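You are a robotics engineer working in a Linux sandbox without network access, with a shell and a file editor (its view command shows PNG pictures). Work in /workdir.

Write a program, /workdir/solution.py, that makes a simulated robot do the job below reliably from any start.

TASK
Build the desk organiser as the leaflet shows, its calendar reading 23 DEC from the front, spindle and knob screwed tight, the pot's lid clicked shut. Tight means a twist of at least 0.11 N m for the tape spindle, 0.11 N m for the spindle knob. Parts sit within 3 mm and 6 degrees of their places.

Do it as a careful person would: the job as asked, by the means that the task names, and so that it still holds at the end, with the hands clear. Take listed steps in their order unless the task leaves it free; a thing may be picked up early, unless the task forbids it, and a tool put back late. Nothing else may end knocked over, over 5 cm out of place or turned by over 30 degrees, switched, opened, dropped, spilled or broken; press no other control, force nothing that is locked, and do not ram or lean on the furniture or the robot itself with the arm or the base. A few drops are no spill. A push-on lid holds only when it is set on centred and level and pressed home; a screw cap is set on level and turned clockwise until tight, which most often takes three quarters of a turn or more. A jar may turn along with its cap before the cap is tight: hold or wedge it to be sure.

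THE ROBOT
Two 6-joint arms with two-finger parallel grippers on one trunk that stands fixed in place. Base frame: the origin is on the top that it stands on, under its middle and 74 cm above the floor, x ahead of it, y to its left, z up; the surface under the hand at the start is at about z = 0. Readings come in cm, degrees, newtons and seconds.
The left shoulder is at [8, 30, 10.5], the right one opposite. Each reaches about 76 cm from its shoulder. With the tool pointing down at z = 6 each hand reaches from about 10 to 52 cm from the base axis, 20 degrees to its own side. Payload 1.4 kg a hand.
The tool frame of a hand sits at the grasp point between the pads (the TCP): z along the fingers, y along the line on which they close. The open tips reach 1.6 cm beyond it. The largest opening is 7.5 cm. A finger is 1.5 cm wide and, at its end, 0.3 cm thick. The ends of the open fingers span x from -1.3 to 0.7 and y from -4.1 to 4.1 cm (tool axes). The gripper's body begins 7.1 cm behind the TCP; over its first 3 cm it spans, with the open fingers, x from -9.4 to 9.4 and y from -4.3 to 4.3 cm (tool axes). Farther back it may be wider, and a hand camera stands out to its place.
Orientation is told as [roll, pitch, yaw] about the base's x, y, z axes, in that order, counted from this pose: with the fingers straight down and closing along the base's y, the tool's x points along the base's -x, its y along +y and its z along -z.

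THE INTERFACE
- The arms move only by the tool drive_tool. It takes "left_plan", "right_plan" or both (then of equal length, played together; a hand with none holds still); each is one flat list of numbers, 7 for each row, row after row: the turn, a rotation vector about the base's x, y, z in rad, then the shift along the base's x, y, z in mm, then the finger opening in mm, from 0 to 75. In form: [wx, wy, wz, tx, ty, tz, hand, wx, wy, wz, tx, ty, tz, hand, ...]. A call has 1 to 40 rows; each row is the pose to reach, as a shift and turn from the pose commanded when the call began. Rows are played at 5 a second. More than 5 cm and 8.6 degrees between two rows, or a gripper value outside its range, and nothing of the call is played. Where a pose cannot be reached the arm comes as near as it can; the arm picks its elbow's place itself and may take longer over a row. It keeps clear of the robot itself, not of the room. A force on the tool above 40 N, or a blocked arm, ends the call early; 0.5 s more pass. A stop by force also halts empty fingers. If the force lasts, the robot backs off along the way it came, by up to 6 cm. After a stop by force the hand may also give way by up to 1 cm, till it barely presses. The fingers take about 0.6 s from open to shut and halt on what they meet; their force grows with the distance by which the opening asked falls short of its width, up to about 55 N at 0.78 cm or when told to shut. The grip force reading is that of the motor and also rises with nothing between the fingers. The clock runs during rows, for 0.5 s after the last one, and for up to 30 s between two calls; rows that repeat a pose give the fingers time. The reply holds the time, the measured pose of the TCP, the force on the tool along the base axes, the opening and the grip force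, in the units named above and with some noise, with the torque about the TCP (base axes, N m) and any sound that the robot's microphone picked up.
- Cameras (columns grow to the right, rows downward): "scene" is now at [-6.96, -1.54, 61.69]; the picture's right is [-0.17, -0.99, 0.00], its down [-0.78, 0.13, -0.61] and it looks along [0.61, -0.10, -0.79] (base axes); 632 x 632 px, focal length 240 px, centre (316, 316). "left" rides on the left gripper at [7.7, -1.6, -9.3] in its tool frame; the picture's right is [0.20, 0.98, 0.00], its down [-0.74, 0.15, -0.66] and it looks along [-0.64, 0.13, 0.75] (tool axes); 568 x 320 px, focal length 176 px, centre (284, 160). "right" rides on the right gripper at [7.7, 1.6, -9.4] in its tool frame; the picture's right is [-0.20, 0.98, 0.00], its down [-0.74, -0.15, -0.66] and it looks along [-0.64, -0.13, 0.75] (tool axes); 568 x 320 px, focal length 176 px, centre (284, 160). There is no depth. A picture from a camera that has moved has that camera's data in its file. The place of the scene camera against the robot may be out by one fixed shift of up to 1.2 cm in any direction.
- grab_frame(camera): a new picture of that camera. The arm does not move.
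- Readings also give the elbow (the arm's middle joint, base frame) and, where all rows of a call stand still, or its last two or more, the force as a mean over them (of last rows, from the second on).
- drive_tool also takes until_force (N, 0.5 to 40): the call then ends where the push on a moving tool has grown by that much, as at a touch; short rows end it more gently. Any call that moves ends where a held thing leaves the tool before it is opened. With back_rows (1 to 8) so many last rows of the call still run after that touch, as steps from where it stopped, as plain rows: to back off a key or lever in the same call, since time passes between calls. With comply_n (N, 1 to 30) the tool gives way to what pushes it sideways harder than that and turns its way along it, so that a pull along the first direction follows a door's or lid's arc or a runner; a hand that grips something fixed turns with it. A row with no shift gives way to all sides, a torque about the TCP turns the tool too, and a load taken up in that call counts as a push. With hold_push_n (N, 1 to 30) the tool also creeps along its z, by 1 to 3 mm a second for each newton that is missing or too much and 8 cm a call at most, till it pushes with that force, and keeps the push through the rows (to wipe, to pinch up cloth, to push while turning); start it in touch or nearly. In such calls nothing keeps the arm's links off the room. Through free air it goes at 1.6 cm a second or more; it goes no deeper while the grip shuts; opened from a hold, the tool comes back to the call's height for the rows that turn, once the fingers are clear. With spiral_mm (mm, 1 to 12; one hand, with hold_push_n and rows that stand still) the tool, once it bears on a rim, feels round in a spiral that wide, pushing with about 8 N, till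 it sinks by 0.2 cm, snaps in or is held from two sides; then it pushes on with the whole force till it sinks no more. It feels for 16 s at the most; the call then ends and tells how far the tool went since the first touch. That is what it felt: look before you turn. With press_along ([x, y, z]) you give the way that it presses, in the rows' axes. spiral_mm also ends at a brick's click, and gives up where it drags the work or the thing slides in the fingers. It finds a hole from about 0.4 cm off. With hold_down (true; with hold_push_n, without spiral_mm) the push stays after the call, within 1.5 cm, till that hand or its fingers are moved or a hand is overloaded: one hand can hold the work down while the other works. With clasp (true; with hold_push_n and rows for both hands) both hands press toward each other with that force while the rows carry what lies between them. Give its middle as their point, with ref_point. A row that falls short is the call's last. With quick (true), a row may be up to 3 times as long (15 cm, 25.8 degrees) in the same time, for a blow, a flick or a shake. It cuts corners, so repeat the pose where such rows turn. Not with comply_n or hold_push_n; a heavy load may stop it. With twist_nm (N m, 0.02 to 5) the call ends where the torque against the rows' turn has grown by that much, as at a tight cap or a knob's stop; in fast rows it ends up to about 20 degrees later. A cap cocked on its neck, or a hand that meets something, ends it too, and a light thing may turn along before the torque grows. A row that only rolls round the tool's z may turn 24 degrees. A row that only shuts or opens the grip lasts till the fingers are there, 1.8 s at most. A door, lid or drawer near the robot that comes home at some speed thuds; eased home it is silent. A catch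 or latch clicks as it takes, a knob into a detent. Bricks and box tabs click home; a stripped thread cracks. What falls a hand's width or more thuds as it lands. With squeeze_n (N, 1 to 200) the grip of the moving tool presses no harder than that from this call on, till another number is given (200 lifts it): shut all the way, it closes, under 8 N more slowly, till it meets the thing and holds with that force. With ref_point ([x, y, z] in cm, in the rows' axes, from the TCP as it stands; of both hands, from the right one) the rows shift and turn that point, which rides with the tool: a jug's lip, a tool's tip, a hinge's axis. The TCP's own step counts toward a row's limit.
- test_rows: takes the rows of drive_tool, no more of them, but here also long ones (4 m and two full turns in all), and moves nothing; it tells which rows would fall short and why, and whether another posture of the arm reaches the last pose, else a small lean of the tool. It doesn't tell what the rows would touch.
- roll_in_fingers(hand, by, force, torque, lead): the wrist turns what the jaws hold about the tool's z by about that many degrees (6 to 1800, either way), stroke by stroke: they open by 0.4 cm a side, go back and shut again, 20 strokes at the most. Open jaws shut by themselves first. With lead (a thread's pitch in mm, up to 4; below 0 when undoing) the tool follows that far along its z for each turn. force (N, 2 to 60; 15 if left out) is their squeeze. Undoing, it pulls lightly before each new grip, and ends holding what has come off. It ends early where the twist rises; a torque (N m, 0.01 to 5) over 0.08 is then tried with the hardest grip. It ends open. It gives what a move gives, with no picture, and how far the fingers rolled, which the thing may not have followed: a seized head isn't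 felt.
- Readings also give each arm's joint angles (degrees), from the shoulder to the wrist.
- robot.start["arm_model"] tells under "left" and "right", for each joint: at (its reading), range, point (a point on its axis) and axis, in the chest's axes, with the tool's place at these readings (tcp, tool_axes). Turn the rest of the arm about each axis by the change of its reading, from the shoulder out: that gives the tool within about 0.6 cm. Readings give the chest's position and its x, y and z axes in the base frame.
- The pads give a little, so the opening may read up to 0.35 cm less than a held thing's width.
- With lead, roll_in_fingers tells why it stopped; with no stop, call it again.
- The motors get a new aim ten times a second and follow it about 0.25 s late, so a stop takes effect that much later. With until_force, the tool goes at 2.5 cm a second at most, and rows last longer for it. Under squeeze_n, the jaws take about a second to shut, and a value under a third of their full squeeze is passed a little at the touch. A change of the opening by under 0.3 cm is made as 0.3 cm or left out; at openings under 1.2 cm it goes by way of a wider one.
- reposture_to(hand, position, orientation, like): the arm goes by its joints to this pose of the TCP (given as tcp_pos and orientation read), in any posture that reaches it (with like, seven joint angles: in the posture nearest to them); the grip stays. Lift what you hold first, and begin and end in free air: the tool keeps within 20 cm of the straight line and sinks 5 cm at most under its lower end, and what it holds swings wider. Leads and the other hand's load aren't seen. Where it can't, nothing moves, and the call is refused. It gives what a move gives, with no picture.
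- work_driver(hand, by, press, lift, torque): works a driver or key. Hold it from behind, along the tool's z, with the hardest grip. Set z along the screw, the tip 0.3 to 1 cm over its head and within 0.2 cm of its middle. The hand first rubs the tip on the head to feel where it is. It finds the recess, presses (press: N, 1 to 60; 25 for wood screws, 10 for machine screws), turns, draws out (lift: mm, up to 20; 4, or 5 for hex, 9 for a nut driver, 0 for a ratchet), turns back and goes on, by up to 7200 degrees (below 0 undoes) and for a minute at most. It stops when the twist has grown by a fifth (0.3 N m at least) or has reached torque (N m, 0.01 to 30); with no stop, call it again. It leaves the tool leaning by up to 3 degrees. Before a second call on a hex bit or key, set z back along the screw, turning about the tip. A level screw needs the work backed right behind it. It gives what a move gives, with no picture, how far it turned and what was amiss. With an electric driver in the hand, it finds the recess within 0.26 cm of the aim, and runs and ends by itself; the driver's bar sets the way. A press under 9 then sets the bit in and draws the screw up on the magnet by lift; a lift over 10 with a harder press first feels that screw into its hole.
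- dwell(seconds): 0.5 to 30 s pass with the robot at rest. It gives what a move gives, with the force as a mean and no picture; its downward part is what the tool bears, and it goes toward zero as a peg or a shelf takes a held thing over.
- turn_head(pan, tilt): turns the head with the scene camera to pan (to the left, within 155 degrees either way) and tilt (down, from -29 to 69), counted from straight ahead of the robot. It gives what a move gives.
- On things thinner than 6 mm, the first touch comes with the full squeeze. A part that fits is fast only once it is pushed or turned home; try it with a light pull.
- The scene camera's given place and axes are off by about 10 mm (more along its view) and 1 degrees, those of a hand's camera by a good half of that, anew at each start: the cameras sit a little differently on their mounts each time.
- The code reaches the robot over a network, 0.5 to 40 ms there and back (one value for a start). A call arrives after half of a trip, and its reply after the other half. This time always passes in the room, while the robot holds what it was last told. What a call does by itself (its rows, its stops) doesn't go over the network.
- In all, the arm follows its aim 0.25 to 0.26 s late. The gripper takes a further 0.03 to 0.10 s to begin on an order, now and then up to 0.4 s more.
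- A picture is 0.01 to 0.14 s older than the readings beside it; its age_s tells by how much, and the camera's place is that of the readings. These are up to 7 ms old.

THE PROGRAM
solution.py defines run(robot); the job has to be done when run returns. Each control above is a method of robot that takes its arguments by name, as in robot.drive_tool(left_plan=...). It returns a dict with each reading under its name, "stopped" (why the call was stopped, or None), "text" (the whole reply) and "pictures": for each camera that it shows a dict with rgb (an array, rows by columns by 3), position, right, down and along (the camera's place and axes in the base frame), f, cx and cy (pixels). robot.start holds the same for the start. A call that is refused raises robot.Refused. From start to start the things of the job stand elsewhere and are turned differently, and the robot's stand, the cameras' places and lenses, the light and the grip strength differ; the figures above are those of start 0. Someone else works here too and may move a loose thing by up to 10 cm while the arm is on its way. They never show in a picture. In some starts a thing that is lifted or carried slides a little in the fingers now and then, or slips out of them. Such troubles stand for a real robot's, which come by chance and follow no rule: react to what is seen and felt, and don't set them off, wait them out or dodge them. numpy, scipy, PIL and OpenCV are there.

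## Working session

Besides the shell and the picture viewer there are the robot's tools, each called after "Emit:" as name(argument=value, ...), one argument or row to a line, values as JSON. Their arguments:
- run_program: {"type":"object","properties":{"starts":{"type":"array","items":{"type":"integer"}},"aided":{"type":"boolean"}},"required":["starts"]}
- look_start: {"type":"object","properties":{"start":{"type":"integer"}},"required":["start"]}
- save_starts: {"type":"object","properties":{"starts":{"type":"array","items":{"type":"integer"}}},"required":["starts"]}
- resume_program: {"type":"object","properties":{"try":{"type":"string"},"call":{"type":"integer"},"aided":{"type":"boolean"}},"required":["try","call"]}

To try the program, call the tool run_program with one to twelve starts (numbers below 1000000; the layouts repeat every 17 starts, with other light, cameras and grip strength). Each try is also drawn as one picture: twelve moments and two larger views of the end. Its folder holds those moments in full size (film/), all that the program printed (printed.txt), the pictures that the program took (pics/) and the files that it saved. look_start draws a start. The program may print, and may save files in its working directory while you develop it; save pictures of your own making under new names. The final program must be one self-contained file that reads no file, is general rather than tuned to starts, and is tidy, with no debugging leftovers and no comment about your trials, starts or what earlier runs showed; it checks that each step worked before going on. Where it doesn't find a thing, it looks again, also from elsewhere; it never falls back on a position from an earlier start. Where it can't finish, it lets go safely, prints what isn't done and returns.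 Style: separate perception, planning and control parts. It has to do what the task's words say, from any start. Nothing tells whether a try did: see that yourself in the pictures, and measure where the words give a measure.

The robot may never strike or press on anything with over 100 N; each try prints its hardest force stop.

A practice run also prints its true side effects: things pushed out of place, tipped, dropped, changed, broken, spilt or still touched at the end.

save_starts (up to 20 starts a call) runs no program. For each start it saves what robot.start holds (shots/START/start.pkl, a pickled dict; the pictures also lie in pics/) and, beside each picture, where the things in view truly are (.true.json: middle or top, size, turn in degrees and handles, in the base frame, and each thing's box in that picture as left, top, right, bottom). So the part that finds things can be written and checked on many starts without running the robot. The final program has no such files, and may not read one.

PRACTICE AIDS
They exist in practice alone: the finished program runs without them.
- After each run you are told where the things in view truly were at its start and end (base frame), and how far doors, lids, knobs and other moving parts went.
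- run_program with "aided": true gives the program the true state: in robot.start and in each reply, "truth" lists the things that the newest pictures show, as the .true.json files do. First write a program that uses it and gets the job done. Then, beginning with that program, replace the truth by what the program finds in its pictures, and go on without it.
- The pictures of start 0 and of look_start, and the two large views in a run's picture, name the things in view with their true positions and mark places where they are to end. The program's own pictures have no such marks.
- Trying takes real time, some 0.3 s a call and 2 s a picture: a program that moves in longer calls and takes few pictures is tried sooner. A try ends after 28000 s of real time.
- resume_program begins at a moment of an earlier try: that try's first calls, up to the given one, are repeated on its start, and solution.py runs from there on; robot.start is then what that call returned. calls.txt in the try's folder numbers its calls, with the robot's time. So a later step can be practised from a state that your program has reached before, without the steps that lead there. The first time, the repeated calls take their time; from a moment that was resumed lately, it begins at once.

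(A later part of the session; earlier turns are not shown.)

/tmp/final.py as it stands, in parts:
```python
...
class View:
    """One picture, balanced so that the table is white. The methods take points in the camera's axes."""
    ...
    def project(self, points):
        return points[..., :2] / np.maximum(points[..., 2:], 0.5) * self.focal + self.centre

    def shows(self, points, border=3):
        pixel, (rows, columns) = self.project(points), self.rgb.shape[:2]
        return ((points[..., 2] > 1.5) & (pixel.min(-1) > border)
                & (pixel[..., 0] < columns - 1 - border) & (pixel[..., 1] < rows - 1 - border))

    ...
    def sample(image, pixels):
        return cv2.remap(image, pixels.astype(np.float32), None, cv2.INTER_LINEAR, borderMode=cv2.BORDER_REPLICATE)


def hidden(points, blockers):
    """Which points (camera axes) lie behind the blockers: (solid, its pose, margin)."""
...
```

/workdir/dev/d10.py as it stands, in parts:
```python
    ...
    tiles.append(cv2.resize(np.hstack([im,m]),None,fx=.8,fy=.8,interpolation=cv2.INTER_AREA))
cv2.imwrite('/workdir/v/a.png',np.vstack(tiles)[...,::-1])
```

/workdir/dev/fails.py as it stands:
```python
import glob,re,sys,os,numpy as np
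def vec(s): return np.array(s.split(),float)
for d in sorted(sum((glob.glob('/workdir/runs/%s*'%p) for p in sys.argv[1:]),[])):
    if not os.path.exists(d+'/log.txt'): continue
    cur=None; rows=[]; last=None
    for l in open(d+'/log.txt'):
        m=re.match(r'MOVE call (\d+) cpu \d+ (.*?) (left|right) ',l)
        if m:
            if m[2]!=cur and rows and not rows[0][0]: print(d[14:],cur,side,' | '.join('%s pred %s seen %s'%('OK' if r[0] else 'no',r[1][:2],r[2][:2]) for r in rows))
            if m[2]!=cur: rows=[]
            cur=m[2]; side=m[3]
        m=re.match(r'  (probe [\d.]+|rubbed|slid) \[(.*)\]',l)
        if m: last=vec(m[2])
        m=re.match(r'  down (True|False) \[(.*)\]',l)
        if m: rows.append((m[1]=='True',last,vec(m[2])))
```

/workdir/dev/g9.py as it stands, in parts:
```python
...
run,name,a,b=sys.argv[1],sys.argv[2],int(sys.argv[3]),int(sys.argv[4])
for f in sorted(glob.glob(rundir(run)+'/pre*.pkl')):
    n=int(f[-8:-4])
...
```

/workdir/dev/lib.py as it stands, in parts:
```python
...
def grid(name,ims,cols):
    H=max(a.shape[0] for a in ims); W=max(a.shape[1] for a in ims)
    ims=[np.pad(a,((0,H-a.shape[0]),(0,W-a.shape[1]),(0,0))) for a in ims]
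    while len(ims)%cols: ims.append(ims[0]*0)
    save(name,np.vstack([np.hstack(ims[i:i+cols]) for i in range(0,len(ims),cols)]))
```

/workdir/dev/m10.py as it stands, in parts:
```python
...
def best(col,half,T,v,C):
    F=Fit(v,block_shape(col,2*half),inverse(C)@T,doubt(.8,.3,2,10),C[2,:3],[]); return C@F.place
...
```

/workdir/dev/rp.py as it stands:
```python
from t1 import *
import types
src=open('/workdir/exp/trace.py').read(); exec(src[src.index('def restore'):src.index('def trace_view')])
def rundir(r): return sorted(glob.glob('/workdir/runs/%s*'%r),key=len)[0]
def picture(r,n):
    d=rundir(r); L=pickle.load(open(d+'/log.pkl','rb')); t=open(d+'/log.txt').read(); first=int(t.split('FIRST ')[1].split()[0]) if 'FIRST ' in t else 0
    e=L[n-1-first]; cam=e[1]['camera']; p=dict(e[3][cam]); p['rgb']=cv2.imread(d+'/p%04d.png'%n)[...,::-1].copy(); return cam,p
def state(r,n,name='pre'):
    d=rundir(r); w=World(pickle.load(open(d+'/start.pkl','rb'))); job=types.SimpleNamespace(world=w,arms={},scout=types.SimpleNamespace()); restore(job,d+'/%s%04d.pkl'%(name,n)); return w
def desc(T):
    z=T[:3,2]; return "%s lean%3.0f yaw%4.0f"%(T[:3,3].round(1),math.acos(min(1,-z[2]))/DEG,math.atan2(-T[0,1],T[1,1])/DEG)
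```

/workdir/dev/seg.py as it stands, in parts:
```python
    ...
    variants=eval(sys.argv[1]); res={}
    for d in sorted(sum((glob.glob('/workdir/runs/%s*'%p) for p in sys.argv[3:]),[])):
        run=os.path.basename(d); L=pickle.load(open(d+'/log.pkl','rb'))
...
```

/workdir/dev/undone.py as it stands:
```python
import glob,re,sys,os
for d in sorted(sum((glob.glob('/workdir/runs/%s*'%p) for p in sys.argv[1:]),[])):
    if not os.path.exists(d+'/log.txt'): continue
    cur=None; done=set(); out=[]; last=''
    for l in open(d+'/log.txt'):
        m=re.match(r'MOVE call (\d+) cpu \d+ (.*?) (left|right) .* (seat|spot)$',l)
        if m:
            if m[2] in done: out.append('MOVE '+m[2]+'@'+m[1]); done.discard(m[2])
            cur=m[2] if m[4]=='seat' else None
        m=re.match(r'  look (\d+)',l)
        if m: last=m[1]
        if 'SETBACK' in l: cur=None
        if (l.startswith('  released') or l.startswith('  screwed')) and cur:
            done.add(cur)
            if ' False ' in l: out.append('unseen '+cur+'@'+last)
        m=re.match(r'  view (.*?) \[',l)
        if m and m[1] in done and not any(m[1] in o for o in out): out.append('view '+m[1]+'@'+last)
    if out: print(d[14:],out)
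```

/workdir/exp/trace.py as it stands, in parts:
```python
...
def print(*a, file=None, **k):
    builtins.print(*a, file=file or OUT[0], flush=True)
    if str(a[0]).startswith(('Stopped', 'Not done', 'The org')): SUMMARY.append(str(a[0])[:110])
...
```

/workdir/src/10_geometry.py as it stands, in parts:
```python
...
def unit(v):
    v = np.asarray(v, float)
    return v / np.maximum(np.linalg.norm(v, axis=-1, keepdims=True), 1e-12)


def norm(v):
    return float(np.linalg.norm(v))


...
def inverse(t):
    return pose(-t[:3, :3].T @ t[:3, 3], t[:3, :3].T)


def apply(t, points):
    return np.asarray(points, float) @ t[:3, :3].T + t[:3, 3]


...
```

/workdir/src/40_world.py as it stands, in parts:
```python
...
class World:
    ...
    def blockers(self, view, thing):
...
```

Emit:
run_program(
  starts=[157,158,159,161,162,166,168,171,173,177,181,184],
)

```text
start 157: the program ran to its end; ended at 1172 s after 502 calls; force stops 0; side effects: none; picture: runs/032_start157/film.png
truly, at the start (base frame, cm): organiser base middle [29.3, -18.0, 1.5], turned -88.0 degrees; letter divider middle [32.0, 33.2, 2.9], turned -85.0 degrees; letter divider middle [20.8, 32.3, 3.7], turned -85.0 degrees; letter divider middle [37.6, 33.7, 4.4], turned -85.0 degrees; letter divider middle [26.4, 32.8, 5.2], turned -85.0 degrees; pencil cup middle [22.2, -55.3, 5.3], turned -133.0 degrees; pencil cup middle [41.8, -48.2, 4.6], turned 97.0 degrees; pencil cup middle [40.5, -39.1, 3.8], turned 79.0 degrees; date cube middle [45.4, 14.3, 1.8], turned 82.0 degrees; date cube middle [29.7, 20.0, 3.4], turned 5.0 degrees; month bar middle [22.2, 19.4, 3.1], turned -85.0 degrees; clip pot middle [31.5, -39.2, 2.4], turned 90.0 degrees; tape roll middle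 [36.6, -65.7, 0.8], turned -26.0 degrees; tape roll middle [20.7, -45.0, 1.6], turned 103.0 degrees; tape roll middle [25.2, -65.2, 0.8], turned -152.0 degrees; clip pot lid middle [31.5, -45.4, 2.1], turned 90.0 degrees
truly, at the end (base frame, cm): organiser base middle [28.9, -18.5, 1.5], turned -90.0 degrees; letter divider middle [24.1, -8.0, 3.3], turned 90.0 degrees; letter divider middle [27.4, -8.1, 4.1], turned 90.0 degrees; letter divider middle [30.5, -8.0, 4.8], turned 90.0 degrees; letter divider middle [33.7, -8.1, 5.6], turned 90.0 degrees; pencil cup middle [32.7, -17.1, 5.9], turned -123.0 degrees; pencil cup middle [32.7, -23.2, 5.2], turned 146.0 degrees; pencil cup middle [32.6, -29.4, 4.4], turned 99.0 degrees; date cube middle [27.2, -15.7, 3.3], turned -90.0 degrees; date cube middle [27.2, -19.8, 3.3], turned -90.0 degrees; month bar middle [23.5, -17.7, 2.2], turned -90.0 degrees; clip pot middle [25.3, -25.1, 3.0], turned -91.0 degrees; tape roll middle [25.3, -31.0, 2.8], turned -86.0 degrees; tape roll middle [25.3, -31.1, 4.3], turned 93.0 degrees; tape roll middle [25.2, -31.1, 5.8], turned 9.0 degrees; clip pot lid middle [25.3, -25.1, 5.3], turned -154.0 degrees
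calls 502 t 1172 rubs 1; 420 something has moved; The organiser is built.

start 158: the program ran to its end; ended at 1119 s after 476 calls; force stops 0; side effects: none; picture: runs/032_start158/film.png
truly, at the start (base frame, cm): organiser base middle [31.0, -16.0, 1.5], turned -83.0 degrees; letter divider middle [32.7, 32.7, 2.9], turned -88.0 degrees; letter divider middle [21.5, 32.4, 3.7], turned -88.0 degrees; letter divider middle [38.3, 32.9, 4.4], turned -88.0 degrees; letter divider middle [27.1, 32.6, 5.2], turned -88.0 degrees; pencil cup middle [21.2, -55.0, 5.3], turned -9.0 degrees; pencil cup middle [39.4, -52.0, 4.6], turned 158.0 degrees; pencil cup middle [37.6, -38.8, 3.8], turned 108.0 degrees; date cube middle [36.6, 25.1, 3.4], turned 96.0 degrees; date cube middle [29.8, 19.6, 3.4], turned 2.0 degrees; month bar middle [22.3, 19.4, 3.1], turned -88.0 degrees; clip pot middle [28.3, -38.9, 2.4], turned 90.0 degrees; tape roll middle [20.4, -65.8, 0.8], turned -42.0 degrees; tape roll middle [20.1, -48.3, 1.6], turned 178.0 degrees; tape roll middle [38.9, -65.1, 0.8], turned 131.0 degrees; clip pot lid middle [28.3, -45.1, 2.1], turned 90.0 degrees
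truly, at the end (base frame, cm): organiser base middle [30.5, -16.7, 1.5], turned -85.0 degrees; letter divider middle [24.8, -6.6, 3.3], turned 95.0 degrees; letter divider middle [27.9, -6.3, 4.1], turned 95.0 degrees; letter divider middle [31.1, -6.0, 4.8], turned 96.0 degrees; letter divider middle [34.3, -5.7, 5.6], turned 95.0 degrees; pencil cup middle [34.2, -14.8, 5.9], turned -125.0 degrees; pencil cup middle [34.7, -20.9, 5.2], turned -138.0 degrees; pencil cup middle [35.3, -27.1, 4.4], turned -59.0 degrees; date cube middle [28.5, -14.0, 3.3], turned -85.0 degrees; date cube middle [28.8, -18.0, 3.3], turned -85.0 degrees; month bar middle [25.0, -16.3, 2.2], turned -85.0 degrees; clip pot middle [27.5, -23.6, 3.0], turned -86.0 degrees; tape roll middle [28.1, -29.5, 2.8], turned 42.0 degrees; tape roll middle [28.1, -29.5, 4.3], turned -179.0 degrees; tape roll middle [28.2, -29.6, 5.8], turned -70.0 degrees; clip pot lid middle [27.5, -23.6, 5.3], turned 166.0 degrees
calls 476 t 1118 rubs 2; 111 something has moved; The organiser is built.

start 159: the program ran to its end; ended at 1093 s after 461 calls; force stops 0; side effects: none; picture: runs/032_start159/film.png
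truly, at the start (base frame, cm): organiser base middle [29.8, -17.6, 1.5], turned -86.0 degrees; letter divider middle [33.6, 32.2, 2.9], turned -90.0 degrees; letter divider middle [22.4, 32.2, 3.7], turned -90.0 degrees; letter divider middle [39.2, 32.3, 4.4], turned -90.0 degrees; letter divider middle [28.0, 32.2, 5.2], turned -90.0 degrees; pencil cup middle [25.9, -64.6, 4.5], turned -34.0 degrees; pencil cup middle [44.8, -59.7, 4.2], turned -138.0 degrees; pencil cup middle [42.8, -34.3, 3.5], turned -71.0 degrees; date cube middle [49.3, 21.6, 1.8], turned -63.0 degrees; date cube middle [30.4, 19.2, 3.4], turned 0.0 degrees; month bar middle [22.9, 19.2, 3.1], turned -90.0 degrees; clip pot middle [31.5, -39.2, 2.4], turned 90.0 degrees; tape roll middle [23.9, -48.5, 1.6], turned 57.0 degrees; tape roll middle [40.8, -47.8, 1.6], turned 42.0 degrees; clip pot lid middle [31.5, -45.4, 2.1], turned 90.0 degrees; tape spindle middle [31.5, -51.6, 3.8], turned 90.0 degrees
truly, at the end (base frame, cm): organiser base middle [29.2, -18.0, 1.5], turned -88.0 degrees; letter divider middle [24.2, -7.6, 3.3], turned 92.0 degrees; letter divider middle [27.3, -7.5, 4.1], turned 92.0 degrees; letter divider middle [30.5, -7.5, 4.8], turned 91.0 degrees; letter divider middle [33.7, -7.4, 5.6], turned 91.0 degrees; pencil cup middle [33.0, -16.4, 5.9], turned -143.0 degrees; pencil cup middle [33.2, -22.6, 5.2], turned 57.0 degrees; pencil cup middle [33.3, -28.8, 4.4], turned 150.0 degrees; date cube middle [27.4, -15.2, 3.3], turned -88.0 degrees; date cube middle [27.4, -19.2, 3.3], turned -88.0 degrees; month bar middle [23.7, -17.4, 2.2], turned -88.0 degrees; clip pot middle [25.7, -24.7, 3.0], turned -127.0 degrees; tape roll middle [26.0, -30.6, 2.8],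 turned 70.0 degrees; tape roll middle [25.9, -30.6, 4.3], turned 144.0 degrees; tape roll middle [26.0, -30.6, 5.8], turned 5.0 degrees; clip pot lid middle [25.7, -24.7, 5.3], turned 162.0 degrees
calls 461 t 1093 rubs 3; 408 something has moved; The organiser is built.

start 161: the program ran to its end; ended at 1111 s after 479 calls; force stops 0; side effects: none; picture: runs/032_start161/film.png
truly, at the start (base frame, cm): organiser base middle [28.5, -16.2, 1.5], turned -92.0 degrees; letter divider middle [32.5, 33.0, 2.9], turned -88.0 degrees; letter divider middle [21.3, 32.6, 3.7], turned -88.0 degrees; letter divider middle [38.1, 33.1, 4.4], turned -88.0 degrees; letter divider middle [26.9, 32.8, 5.2], turned -88.0 degrees; pencil cup middle [39.9, -65.5, 4.5], turned 77.0 degrees; pencil cup middle [44.8, -55.5, 4.2], turned -169.0 degrees; pencil cup middle [41.9, -42.6, 3.8], turned -155.0 degrees; date cube middle [40.6, 15.3, 3.4], turned 74.0 degrees; date cube middle [29.6, 19.9, 3.4], turned 2.0 degrees; month bar middle [22.1, 19.6, 3.1], turned -88.0 degrees; clip pot middle [31.5, -39.2, 2.4], turned 90.0 degrees; tape roll middle [22.6, -65.5, 0.8], turned 136.0 degrees; tape roll middle [25.2, -56.5, 1.6], turned 155.0 degrees; tape roll middle [21.3, -47.3, 1.6], turned 176.0 degrees; clip pot lid middle [31.5, -45.4, 2.1], turned 90.0 degrees
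truly, at the end (base frame, cm): organiser base middle [28.5, -16.9, 1.5], turned -94.0 degrees; letter divider middle [24.5, -6.1, 3.3], turned 86.0 degrees; letter divider middle [27.6, -6.3, 4.1], turned 86.0 degrees; letter divider middle [30.8, -6.5, 4.8], turned 86.0 degrees; letter divider middle [34.0, -6.9, 5.6], turned 86.0 degrees; pencil cup middle [32.4, -15.7, 5.9], turned -78.0 degrees; pencil cup middle [32.0, -21.9, 5.2], turned -94.0 degrees; pencil cup middle [31.5, -28.0, 4.4], turned -137.0 degrees; date cube middle [26.9, -14.0, 3.3], turned -94.0 degrees; date cube middle [26.6, -18.1, 3.3], turned -94.0 degrees; month bar middle [23.1, -15.8, 2.2], turned -94.0 degrees; clip pot middle [24.4, -23.3, 3.0], turned 84.0 degrees; tape roll middle [24.0, -29.3, 2.8], turned 92.0 degrees; tape roll middle [24.0, -29.2, 4.3], turned -169.0 degrees; tape roll middle [24.0, -29.2, 5.8], turned -100.0 degrees; clip pot lid middle [24.4, -23.3, 5.3], turned 156.0 degrees
calls 479 t 1110 rubs 5; 283 white divider has slid in fingers; 397 something has moved; The organiser is built.

start 162: the program ran to its end; ended at 1049 s after 438 calls; force stops 0; side effects: none; picture: runs/032_start162/film.png
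truly, at the start (base frame, cm): organiser base middle [29.3, -16.4, 1.5], turned -94.0 degrees; letter divider middle [34.3, 32.0, 2.9], turned -90.0 degrees; letter divider middle [23.1, 32.0, 3.7], turned -90.0 degrees; letter divider middle [39.9, 32.0, 4.4], turned -90.0 degrees; letter divider middle [28.7, 32.0, 5.2], turned -90.0 degrees; pencil cup middle [38.1, -65.5, 4.5], turned 124.0 degrees; pencil cup middle [29.9, -66.0, 3.8], turned 9.0 degrees; pencil cup middle [23.3, -38.4, 3.8], turned 42.0 degrees; date cube middle [42.3, 16.1, 3.4], turned -9.0 degrees; date cube middle [31.0, 19.0, 3.4], turned 0.0 degrees; month bar middle [23.5, 19.0, 3.1], turned -90.0 degrees; clip pot middle [31.5, -39.2, 2.4], turned 90.0 degrees; tape roll middle [40.1, -52.6, 1.6], turned 170.0 degrees; tape roll middle [21.3, -64.8, 0.8], turned 155.0 degrees; tape roll middle [20.2, -49.7, 1.6], turned -116.0 degrees; clip pot lid middle [31.5, -45.4, 2.1], turned 90.0 degrees
truly, at the end (base frame, cm): organiser base middle [29.1, -16.9, 1.5], turned -95.0 degrees; letter divider middle [25.3, -6.0, 3.3], turned 85.0 degrees; letter divider middle [28.5, -6.2, 4.1], turned 85.0 degrees; letter divider middle [31.6, -6.6, 4.8], turned 85.0 degrees; letter divider middle [34.8, -6.8, 5.6], turned 85.0 degrees; pencil cup middle [33.0, -15.7, 5.9], turned -22.0 degrees; pencil cup middle [32.5, -21.9, 5.2], turned -107.0 degrees; pencil cup middle [31.9, -28.0, 4.4], turned -24.0 degrees; date cube middle [27.6, -13.9, 3.3], turned -95.0 degrees; date cube middle [27.2, -17.9, 3.3], turned -95.0 degrees; month bar middle [23.7, -15.6, 2.2], turned -95.0 degrees; clip pot middle [24.9, -23.2, 3.0], turned 107.0 degrees; tape roll middle [24.4, -29.1, 2.8], turned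 -156.0 degrees; tape roll middle [24.3, -29.1, 4.3], turned -50.0 degrees; tape roll middle [24.4, -29.1, 5.8], turned -20.0 degrees; clip pot lid middle [24.9, -23.2, 5.3], turned 165.0 degrees
calls 438 t 1049 rubs 1; The organiser is built.

start 166: the program ran to its end; ended at 1066 s after 442 calls; force stops 0; side effects: none; picture: runs/032_start166/film.png
truly, at the start (base frame, cm): organiser base middle [29.1, -17.6, 1.5], turned -89.0 degrees; letter divider middle [32.7, 32.2, 2.9], turned -89.0 degrees; letter divider middle [21.5, 32.1, 3.7], turned -89.0 degrees; letter divider middle [38.3, 32.2, 4.4], turned -89.0 degrees; letter divider middle [27.1, 32.1, 5.2], turned -89.0 degrees; pencil cup middle [39.3, -48.5, 5.3], turned 90.0 degrees; pencil cup middle [44.0, -64.7, 3.8], turned 62.0 degrees; pencil cup middle [35.1, -65.7, 3.0], turned 148.0 degrees; date cube middle [46.7, 33.7, 1.8], turned 35.0 degrees; date cube middle [29.5, 19.2, 3.4], turned 1.0 degrees; month bar middle [22.0, 19.1, 3.1], turned -89.0 degrees; clip pot middle [31.5, -39.2, 2.4], turned 90.0 degrees; tape roll middle [26.4, -66.5, 0.8], turned 11.0 degrees; tape roll middle [23.7, -40.5, 1.6], turned 90.0 degrees; tape roll middle [37.8, -41.8, 1.6], turned 74.0 degrees; clip pot lid middle [31.5, -45.4, 2.1], turned 90.0 degrees
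truly, at the end (base frame, cm): organiser base middle [28.9, -17.9, 1.5], turned -90.0 degrees; letter divider middle [24.1, -7.4, 3.3], turned 90.0 degrees; letter divider middle [27.3, -7.3, 4.1], turned 90.0 degrees; letter divider middle [30.5, -7.4, 4.8], turned 90.0 degrees; letter divider middle [33.7, -7.4, 5.6], turned 90.0 degrees; pencil cup middle [32.7, -16.3, 5.9], turned -51.0 degrees; pencil cup middle [32.7, -22.5, 5.2], turned 133.0 degrees; pencil cup middle [32.7, -28.7, 4.4], turned -142.0 degrees; date cube middle [27.1, -15.1, 3.3], turned -90.0 degrees; date cube middle [27.1, -19.0, 3.3], turned -90.0 degrees; month bar middle [23.4, -17.1, 2.2], turned -90.0 degrees; clip pot middle [25.3, -24.4, 3.0], turned -90.0 degrees; tape roll middle [25.2, -30.4, 2.8], turned 170.0 degrees; tape roll middle [25.2, -30.4, 4.3], turned 79.0 degrees; tape roll middle [25.2, -30.5, 5.8], turned -7.0 degrees; clip pot lid middle [25.3, -24.4, 5.3], turned 59.0 degrees
calls 442 t 1066 rubs 0; The organiser is built.

start 168: the program ran to its end; ended at 1076 s after 470 calls; force stops 0; side effects: none; picture: runs/032_start168/film.png
truly, at the start (base frame, cm): organiser base middle [28.6, -15.9, 1.5], turned -90.0 degrees; letter divider middle [34.3, 31.9, 2.9], turned -92.0 degrees; letter divider middle [23.1, 32.3, 3.7], turned -92.0 degrees; letter divider middle [39.9, 31.7, 4.4], turned -92.0 degrees; letter divider middle [28.7, 32.1, 5.2], turned -92.0 degrees; pencil cup middle [42.8, -43.6, 5.3], turned -114.0 degrees; pencil cup middle [42.4, -65.9, 3.8], turned -9.0 degrees; pencil cup middle [23.5, -64.3, 3.0], turned -92.0 degrees; date cube middle [38.3, 21.7, 3.4], turned -2.0 degrees; date cube middle [30.6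, 19.0, 3.4], turned -2.0 degrees; month bar middle [23.1, 19.3, 3.1], turned -92.0 degrees; clip pot middle [31.2, -38.3, 2.4], turned 94.0 degrees; tape roll middle [23.3, -54.4, 1.6], turned -154.0 degrees; tape roll middle [21.2, -37.9, 1.6], turned 68.0 degrees; tape roll middle [20.3, -46.2, 1.6], turned -158.0 degrees; clip pot lid middle [31.6, -44.5, 2.1], turned 94.0 degrees
truly, at the end (base frame, cm): organiser base middle [27.9, -16.9, 1.5], turned -92.0 degrees; letter divider middle [23.4, -6.2, 3.3], turned 88.0 degrees; letter divider middle [26.6, -6.3, 4.1], turned 88.0 degrees; letter divider middle [29.8, -6.4, 4.8], turned 88.0 degrees; letter divider middle [33.0, -6.5, 5.6], turned 88.0 degrees; pencil cup middle [31.8, -15.5, 5.9], turned -56.0 degrees; pencil cup middle [31.6, -21.7, 5.2], turned -170.0 degrees; pencil cup middle [31.3, -27.9, 4.4], turned 6.0 degrees; date cube middle [26.2, -14.0, 3.3], turned -92.0 degrees; date cube middle [26.0, -18.0, 3.3], turned -92.0 degrees; month bar middle [22.4, -15.9, 2.2], turned -92.0 degrees; clip pot middle [24.1, -23.3, 3.0], turned -88.0 degrees; tape roll middle [23.8, -29.3, 2.8], turned -56.0 degrees; tape roll middle [23.8, -29.3, 4.3], turned 125.0 degrees; tape roll middle [23.9, -29.3, 5.8], turned -80.0 degrees; clip pot lid middle [24.1, -23.3, 5.3], turned 173.0 degrees
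calls 470 t 1076 rubs 0; The organiser is built.

start 171: the program ran to its end; ended at 1111 s after 468 calls; force stops 0; side effects: none; picture: runs/032_start171/film.png
truly, at the start (base frame, cm): organiser base middle [27.5, -17.0, 1.5], turned -90.0 degrees; letter divider middle [34.3, 32.0, 2.9], turned -90.0 degrees; letter divider middle [23.1, 32.0, 3.7], turned -90.0 degrees; letter divider middle [39.9, 32.0, 4.4], turned -90.0 degrees; letter divider middle [28.7, 32.0, 5.2], turned -90.0 degrees; pencil cup middle [49.7, -57.4, 2.4], turned 86.0 degrees; pencil cup middle [21.2, -59.7, 4.6], turned 95.0 degrees; pencil cup middle [39.3, -34.9, 3.6], turned -65.0 degrees; date cube middle [43.1, 8.7, 1.8], turned 159.0 degrees; date cube middle [31.0, 19.0, 3.4], turned 0.0 degrees; month bar middle [23.5, 19.0, 3.1], turned -90.0 degrees; clip pot middle [31.5, -39.2, 2.4], turned 90.0 degrees; tape roll middle [43.4, -64.8, 0.8], turned 67.0 degrees; tape roll middle [23.7, -40.5, 1.6], turned 90.0 degrees; tape roll middle [40.1, -48.4, 1.6], turned 90.0 degrees; clip pot lid middle [31.5, -45.4, 2.1], turned 90.0 degrees
truly, at the end (base frame, cm): organiser base middle [26.9, -17.7, 1.5], turned -92.0 degrees; letter divider middle [22.6, -7.1, 3.3], turned 88.0 degrees; letter divider middle [25.7, -7.2, 4.1], turned 88.0 degrees; letter divider middle [28.9, -7.3, 4.8], turned 88.0 degrees; letter divider middle [32.2, -7.4, 5.6], turned 88.0 degrees; pencil cup middle [30.9, -16.3, 5.9], turned 64.0 degrees; pencil cup middle [30.6, -22.6, 5.2], turned -167.0 degrees; pencil cup middle [30.4, -28.7, 4.4], turned 96.0 degrees; date cube middle [25.3, -14.9, 3.3], turned -92.0 degrees; date cube middle [25.1, -18.8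, 3.3], turned -92.0 degrees; month bar middle [21.5, -16.7, 2.2], turned -92.0 degrees; clip pot middle [23.1, -24.1, 3.0], turned -122.0 degrees; tape roll middle [22.8, -30.2, 2.8], turned -45.0 degrees; tape roll middle [23.0, -30.1, 4.3], turned 48.0 degrees; tape roll middle [22.8, -30.2, 5.8], turned -141.0 degrees; clip pot lid middle [23.1, -24.1, 5.3], turned 168.0 degrees
calls 468 t 1111 rubs 0; 324 orange cube has slid in fingers; 400 teal cup has slid in fingers; 450 yellow cup has slid in fingers; The organiser is built.

start 173: the program ran to its end; ended at 1188 s after 511 calls; force stops 0; side effects: none; picture: runs/032_start173/film.png
truly, at the start (base frame, cm): organiser base middle [30.3, -16.2, 1.5], turned -93.0 degrees; letter divider middle [34.3, 32.0, 2.9], turned -90.0 degrees; letter divider middle [23.1, 32.0, 3.7], turned -90.0 degrees; letter divider middle [39.9, 32.0, 4.4], turned -90.0 degrees; letter divider middle [28.7, 32.0, 5.2], turned -90.0 degrees; pencil cup middle [48.3, -54.4, 2.4], turned -91.0 degrees; pencil cup middle [27.2, -66.8, 3.8], turned -57.0 degrees; pencil cup middle [38.5, -40.8, 3.8], turned 87.0 degrees; date cube middle [46.6, 20.1, 1.8], turned 124.0 degrees; date cube middle [31.0, 19.0, 3.4], turned 0.0 degrees; month bar middle [23.5, 19.0, 3.1], turned -90.0 degrees; clip pot middle [30.8, -39.1, 2.4], turned 87.0 degrees; tape roll middle [22.0, -55.9, 1.6], turned 87.0 degrees; tape roll middle [21.0, -39.5, 1.6], turned -94.0 degrees; tape roll middle [42.2, -58.3, 1.3], turned -104.0 degrees; clip pot lid middle [30.4, -45.3, 2.1], turned 87.0 degrees
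truly, at the end (base frame, cm): organiser base middle [29.8, -16.7, 1.5], turned -95.0 degrees; letter divider middle [25.9, -5.8, 3.3], turned -95.0 degrees; letter divider middle [29.2, -6.1, 4.1], turned 85.0 degrees; letter divider middle [32.3, -6.4, 4.8], turned 85.0 degrees; letter divider middle [35.5, -6.7, 5.6], turned 85.0 degrees; pencil cup middle [33.7, -15.6, 5.9], turned -180.0 degrees; pencil cup middle [33.1, -21.8, 5.2], turned 46.0 degrees; pencil cup middle [32.6, -27.9, 4.4], turned -68.0 degrees; date cube middle [28.3, -13.8, 3.3], turned -95.0 degrees; date cube middle [27.9, -17.8, 3.3], turned -95.0 degrees; month bar middle [24.4, -15.5, 2.2], turned -95.0 degrees; clip pot middle [25.6, -23.0, 3.0], turned -78.0 degrees; tape roll middle [24.9, -28.9, 2.8], turned 91.0 degrees; tape roll middle [25.0, -28.9, 4.3], turned -79.0 degrees; tape roll middle [25.0, -28.8, 5.8], turned 161.0 degrees; clip pot lid middle [25.6, -23.0, 5.3], turned 161.0 degrees
calls 511 t 1188 rubs 0; 468 orange cup was not made out; The organiser is built.

start 177: the program ran to its end; ended at 1256 s after 570 calls; force stops 0; side effects: none; picture: runs/032_start177/film.png
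truly, at the start (base frame, cm): organiser base middle [26.2, -15.9, 1.5], turned -96.0 degrees; letter divider middle [29.3, 32.0, 2.9], turned -90.0 degrees; letter divider middle [18.1, 32.0, 3.7], turned -90.0 degrees; letter divider middle [34.9, 32.0, 4.4], turned -90.0 degrees; letter divider middle [23.7, 32.0, 5.2], turned -90.0 degrees; pencil cup middle [32.4, -48.0, 5.3], turned 90.0 degrees; pencil cup middle [32.5, -40.0, 3.8], turned 90.0 degrees; date cube middle [42.6, 25.0, 1.8], turned 57.0 degrees; date cube middle [26.0, 19.0, 3.4], turned 0.0 degrees; month bar middle [18.5, 19.0, 3.1], turned -90.0 degrees; clip pot middle [24.7, -38.7, 2.4], turned 90.0 degrees; tape roll middle [19.1, -65.7, 0.8], turned -166.0 degrees; tape roll middle [29.1, -65.8, 0.8], turned 123.0 degrees; tape roll middle [16.0, -46.6, 1.6], turned -177.0 degrees; clip pot lid middle [24.6, -44.9, 2.1], turned 90.0 degrees; tape spindle middle [24.6, -51.1, 3.8], turned 90.0 degrees
truly, at the end (base frame, cm): organiser base middle [25.4, -16.4, 1.5], turned -98.0 degrees; letter divider middle [22.1, -5.3, 3.3], turned 82.0 degrees; letter divider middle [25.4, -5.8, 4.1], turned -98.0 degrees; letter divider middle [28.5, -6.2, 4.8], turned 82.0 degrees; letter divider middle [31.7, -6.7, 5.6], turned 82.0 degrees; pencil cup middle [29.4, -15.4, 5.9], turned -38.0 degrees; pencil cup middle [28.5, -21.6, 5.2], turned -96.0 degrees; pencil cup middle [27.6, -27.7, 4.4], turned 152.0 degrees; date cube middle [24.1, -13.3, 3.3], turned -98.0 degrees; date cube middle [23.5, -17.4, 3.3], turned -98.0 degrees; month bar middle [20.1, -14.9, 2.2], turned -98.0 degrees; clip pot middle [20.9, -22.5, 3.0], turned 92.0 degrees; tape roll middle [20.2, -28.3, 2.8], turned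 -43.0 degrees; tape roll middle [20.1, -28.3, 4.3], turned -95.0 degrees; tape roll middle [20.2, -28.3, 5.8], turned -95.0 degrees; clip pot lid middle [20.9, -22.5, 5.3], turned -128.0 degrees
calls 570 t 1256 rubs 1; The organiser is built.

start 181: the program ran to its end; ended at 1132 s after 466 calls; force stops 0; side effects: none; picture: runs/032_start181/film.png
truly, at the start (base frame, cm): organiser base middle [29.3, -17.6, 1.5], turned -95.0 degrees; letter divider middle [34.3, 32.9, 2.9], turned -90.0 degrees; letter divider middle [23.1, 32.8, 3.7], turned -90.0 degrees; letter divider middle [39.9, 32.9, 4.4], turned -90.0 degrees; letter divider middle [28.7, 32.9, 5.2], turned -90.0 degrees; pencil cup middle [31.9, -65.6, 4.5], turned -12.0 degrees; pencil cup middle [40.7, -66.1, 3.8], turned 72.0 degrees; pencil cup middle [39.3, -40.5, 3.8], turned 90.0 degrees; date cube middle [16.9, 15.5, 1.8], turned 8.0 degrees; date cube middle [31.1, 19.9, 3.4], turned 0.0 degrees; month bar middle [23.6, 19.8, 3.1], turned -90.0 degrees; clip pot middle [31.5, -39.2, 2.4], turned 90.0 degrees; tape roll middle [24.1, -61.9, 1.3], turned 136.0 degrees; tape roll middle [38.7, -47.3, 1.6], turned -64.0 degrees; tape roll middle [23.7, -48.5, 1.6], turned 90.0 degrees; clip pot lid middle [31.5, -45.4, 2.1], turned 90.0 degrees
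truly, at the end (base frame, cm): organiser base middle [29.0, -18.3, 1.5], turned -97.0 degrees; letter divider middle [25.5, -7.3, 3.3], turned 83.0 degrees; letter divider middle [28.7, -7.6, 4.1], turned 83.0 degrees; letter divider middle [31.9, -8.0, 4.8], turned 83.0 degrees; letter divider middle [35.1, -8.4, 5.6], turned 83.0 degrees; pencil cup middle [33.0, -17.3, 5.9], turned 62.0 degrees; pencil cup middle [32.3, -23.4, 5.2], turned -164.0 degrees; pencil cup middle [31.6, -29.5, 4.4], turned -86.0 degrees; date cube middle [27.6, -15.2, 3.3], turned -97.0 degrees; date cube middle [27.1, -19.3, 3.3], turned -97.0 degrees; month bar middle [23.7, -16.8, 2.2], turned -97.0 degrees; clip pot middle [24.7, -24.4, 3.0], turned -75.0 degrees; tape roll middle [23.9, -30.3, 2.8], turned -106.0 degrees; tape roll middle [24.0, -30.3, 4.3], turned 70.0 degrees; tape roll middle [24.0, -30.3, 5.8], turned 163.0 degrees; clip pot lid middle [24.7, -24.4, 5.3], turned 143.0 degrees
calls 466 t 1131 rubs 0; 306 something has moved; The organiser is built.

start 184: the program ran to its end; ended at 1116 s after 492 calls; force stops 0; side effects: none; picture: runs/032_start184/film.png
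truly, at the start (base frame, cm): organiser base middle [30.5, -17.4, 1.5], turned -90.0 degrees; letter divider middle [34.3, 32.0, 2.9], turned -90.0 degrees; letter divider middle [23.1, 32.0, 3.7], turned -90.0 degrees; letter divider middle [39.9, 32.0, 4.4], turned -90.0 degrees; letter divider middle [28.7, 32.0, 5.2], turned -90.0 degrees; pencil cup middle [39.3, -48.5, 5.3], turned 90.0 degrees; pencil cup middle [40.3, -63.1, 4.2], turned 158.0 degrees; pencil cup middle [42.4, -36.8, 3.8], turned -95.0 degrees; date cube middle [16.0, 15.1, 1.8], turned 35.0 degrees; date cube middle [31.0, 19.0, 3.4], turned 0.0 degrees; month bar middle [23.5, 19.0, 3.1], turned -90.0 degrees; clip pot middle [31.5, -39.2, 2.4], turned 90.0 degrees; tape roll middle [22.6, -66.3, 0.8], turned -32.0 degrees; tape roll middle [24.3, -38.8, 1.6], turned -53.0 degrees; tape roll middle [20.7, -50.1, 1.6], turned 61.0 degrees; clip pot lid middle [31.5, -45.4, 2.1], turned 90.0 degrees
truly, at the end (base frame, cm): organiser base middle [29.8, -17.9, 1.5], turned -93.0 degrees; letter divider middle [25.5, -7.2, 3.3], turned 87.0 degrees; letter divider middle [28.7, -7.4, 4.1], turned 87.0 degrees; letter divider middle [31.9, -7.5, 4.8], turned 87.0 degrees; letter divider middle [35.1, -7.7, 5.6], turned 87.0 degrees; pencil cup middle [33.7, -16.6, 5.9], turned -53.0 degrees; pencil cup middle [33.4, -22.9, 5.2], turned -55.0 degrees; pencil cup middle [33.1, -29.0, 4.4], turned 81.0 degrees; date cube middle [28.2, -15.1, 3.3], turned -93.0 degrees; date cube middle [27.9, -19.1, 3.3], turned -93.0 degrees; month bar middle [24.4, -16.9, 2.2], turned -93.0 degrees; clip pot middle [25.9, -24.4, 3.0], turned -101.0 degrees; tape roll middle [25.6, -30.4, 2.8], turned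 -65.0 degrees; tape roll middle [25.6, -30.4, 4.3], turned -65.0 degrees; tape roll middle [25.5, -30.3, 5.8], turned 160.0 degrees; clip pot lid middle [25.9, -24.4, 5.3], turned -133.0 degrees
calls 492 t 1115 rubs 0; 226 teal divider has slid in fingers; 294 white divider has slid in fingers; 319 teal cube has slid in fingers; The organiser is built.
```

```bash
cd /workdir; cp -r src src_c10; ls runs/032_start157/film runs/032_start157 | head -30 | tr '\n' ' '; cat runs/032_start157/printed.txt; python3 dev/fails.py 032 | cut -c1-250; python3 dev/undone.py 032; grep -h "turned" runs/032_start157/log.txt | tr '\n' ';' | cut -c1-900
```

```text
runs/032_start157: calls.txt film film.png log.pkl log.txt o0003.jpg o0006.jpg o0007.jpg o0009.jpg o0012.jpg o0014.jpg o0016.jpg o0018.jpg o0020.jpg o0023.jpg o0025.jpg o0027.jpg o0030.jpg o0036.jpg o0038.jpg o0040.jpg o0043.jpg o0047.jpg o0051.jpg o0055.jpg o0059.jpg o0063.jpg o0067.jpg o0071.jpg calls 502 t 1172 rubs 1; 420 something has moved; The organiser is built.
032_start158 teal divider left no pred [0.34 0.19] seen [0.29 0.23] | OK pred [-0.05  0.06] seen [-0.03  0.04]
032_start161 orange divider left no pred [-0.06 -0.08] seen [0.06 0.02] | OK pred [0.01 0.03] seen [ 0.02 -0.01]
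032_start157 ['view month bar@474']
  turned 125.33 True 109.73;  turned 234.82 True 109.27;  turned 234.91 True 108.73;  turned 234.75 True 108.47;  turned 234.86 True 107.81;  turned 234.8 True 107.23;  turned 234.0 True 105.89;  turned 234.46 True 104.64;  turned 234.71 True 103.44;  turned 157.49 False 32.38;  turned 3.88 False -17.76;  turned 154.81 True 108.82;  turned 234.63 True 108.36;  turned 234.7 True 107.32;  turned 234.86 True 106.95;  turned 234.77 True 106.64;  turned 234.83 True 106.45;  turned 234.7 True 105.94;  turned 234.55 True 104.56;  turned 234.72 True 103.74;  turned 127.54 False 8.2;  turned 1.73 False -43.05;
```

```bash
cd /workdir; ls runs/032_start157/film | tr '\n' ' '; grep -n -B8 -A12 "view month bar" runs/032_start157/log.txt | tail -24 | cut -c1-220; grep -n -B6 "not made out" runs/032_start173/log.txt | cut -c1-200
```

```text
00_0s.png 01_42s.png 02_87s.png 03_193s.png 04_286s.png 05_400s.png 06_541s.png 07_639s.png 08_699s.png 09_868s.png 10_1019s.png 11_1172s.png 36-  grasped None
37-  merits [0.74]
--
576-  probe 0.47 [0.29 0.   0.06]
577-  slid [ 0.16 -0.03  0.1 ]
578-  probe 0.3 [ 0.01  0.02 -0.  ]
579-  look 472 right 
580-  held True True [-0.04 -0.04  0.05  0.41  0.05  0.  ] [ 0.05  0.03 -0.  ]
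581-  down True [ 0.05  0.03 -0.01]
582-  look 474 right 
583-  released True [ 0.01  0.04 -0.01] 0.24
584:  view month bar [ 22.91 -17.11   2.19] right
585-  look 476 right 
586-MOVE call 476 cpu 56 yellow cup right [ 40.  -38.6   4.1] lean0 yaw-110 -> [ 32.1 -28.9   4.7] lean0 yaw-90 seat
587-  look 478 right 
588-  pick yellow cup seen True [0.   0.01 0.  ] [ 0.   -0.01 -0.  ]
589-  settle [ 0.01 -0.04  0.01] [-0.25 -0.08  0.28]
590-  settle [0.02 0.08 0.08] [ 0.08  0.06 -0.2 ]
591-  gripped 4.66 4.8
592-  grasped None
593-  LAG 481 [-0.16  0.34 -0.6 ] [-0.86 -0.28  0.28] margin 22.0
594-  merits [0.5  0.43 0.38 0.33 0.26 0.27 0.25 0.23]
595-  look 483 right 
596-  held True True [-0.01 -0.02 -0.   -0.35 -0.03  0.  ] [0.4  0.   3.21]
544-  look 464 right 
545-  released True [-0.    0.01  0.05] 0.54
546-MOVE call 464 cpu 57 orange cup right [ 26.5 -67.5   4.8] lean1 yaw40 -> [ 32.5 -22.2   6.1] lean0 yaw-65 seat
547-  LAG 465 [0.27 0.06 0.64] [-0.32 -0.11 -0.09] margin 3.6
548-  look 468 right 
549-  pick orange cup seen False [-0. -0. -0.] [ 0.  0. -0.]
550:  SETBACK the orange cup was not made out
```

```bash
cd /workdir; cat > dev/ends.py <<'E'
import glob,sys,cv2,numpy as np,json,re
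ims=[]
for d in sorted(glob.glob('/workdir/runs/%s*'%sys.argv[1])):
    a=cv2.imread(sorted(glob.glob(d+'/film/*.png'))[-1]); h=cv2.cvtColor(a,cv2.COLOR_BGR2HSV)
    m=((h[...,1]>150)&(h[...,2]>90)&((abs(h[...,0].astype(int)-90)<8)|(abs(h[...,0].astype(int)-12)<4))).astype('f4'); m[:a.shape[0]//5]=0; m[:,:a.shape[1]//3]=0
    m=cv2.blur(m,(61,41)); y,x=np.unravel_index(m.argmax(),m.shape); k=a.shape[1]/632
    c=a[max(0,y-int(38*k)):y+int(58*k),max(0,x-int(75*k)):x+int(85*k)]; c=cv2.resize(c,(640,384),interpolation=cv2.INTER_CUBIC)
    cv2.putText(c,d.split('start')[1],(4,22),0,.8,(0,0,255),2); ims.append(c)
while len(ims)%3: ims.append(ims[0]*0)
cv2.imwrite('/workdir/v/a.png',np.vstack([np.hstack(ims[i:i+3]) for i in range(0,len(ims),3)])); print(a.shape)
E
python3 dev/ends.py 032
```

```text
(400, 640, 3)
```

View /workdir/v/a.png

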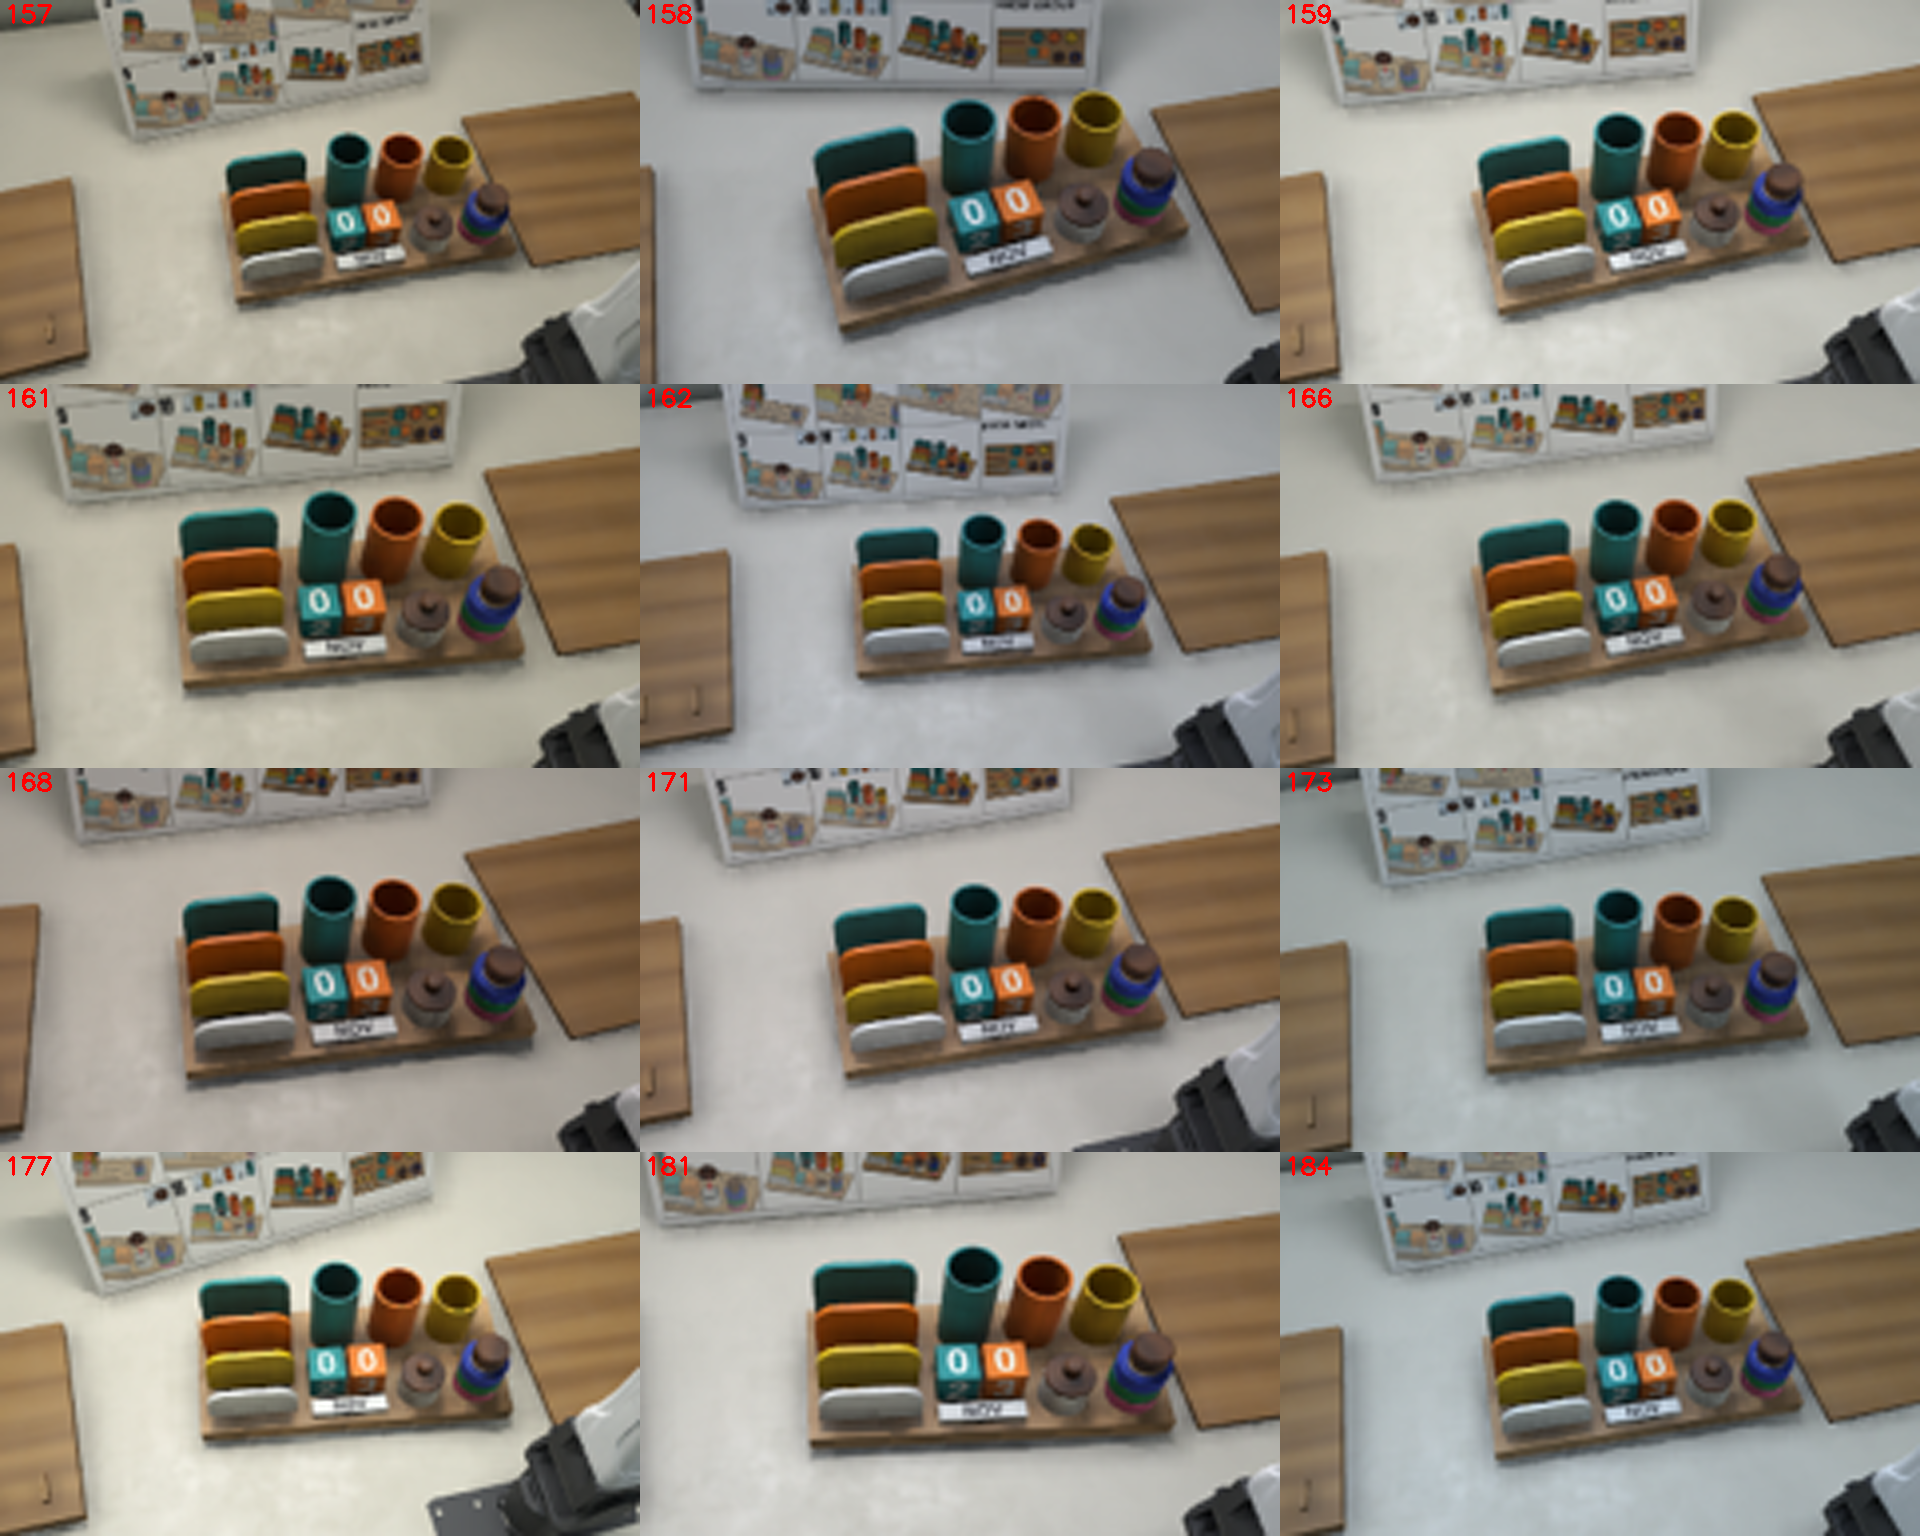

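```bash
cd /workdir/dev; export OMP_NUM_THREADS=1; cat > fronts.py <<'E'
from rp import *
ims=[]
for d in sorted(glob.glob('/workdir/runs/%s*'%sys.argv[1])):
    run=d.split('/')[-1]; best=(0,None)
    for f in sorted(glob.glob(d+'/pre*.pkl'))[-34:]:
        n=int(f[-8:-4]); w=state(run,n); t=w.things['month bar']
        if not t.seated: continue
        cam,p=picture(run,n); v=View(cam,p); back=inverse(w.cameras[cam].pose); P=back@t.pose
        pts=apply(P,[(x,-0.85,0.4) for x in (-2,0,2)])
        s=-unit(pts[1])@P[:3,:3]@-Y*v.focal/norm(pts[1])
        if v.shows(pts,20).all() and not hidden(pts,w.blockers(v,t)).any() and s>best[0]: best=(s,v,P)
    if best[1] is None: ims.append(np.zeros((300,450,3),'u1')); continue
    s,v,P=best; u,z=np.meshgrid(np.linspace(-6,6,450),np.linspace(6.5,-1.5,300))
    pts=np.stack([u,-0.8+0*u,z],-1); a=View.sample(v.rgb,v.project(apply(P,pts))); a=(255*(a/255.)**.6).astype('u1')
    cv2.putText(a,run[-3:],(4,22),0,.8,(255,0,0),2); ims.append(a)
grid('a',ims,4)
E
python3 fronts.py 032; ls -la ../v/a.png
```

```text
-rw-r--r-- 1 agent agent 1879384 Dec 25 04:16 ../v/a.png
```

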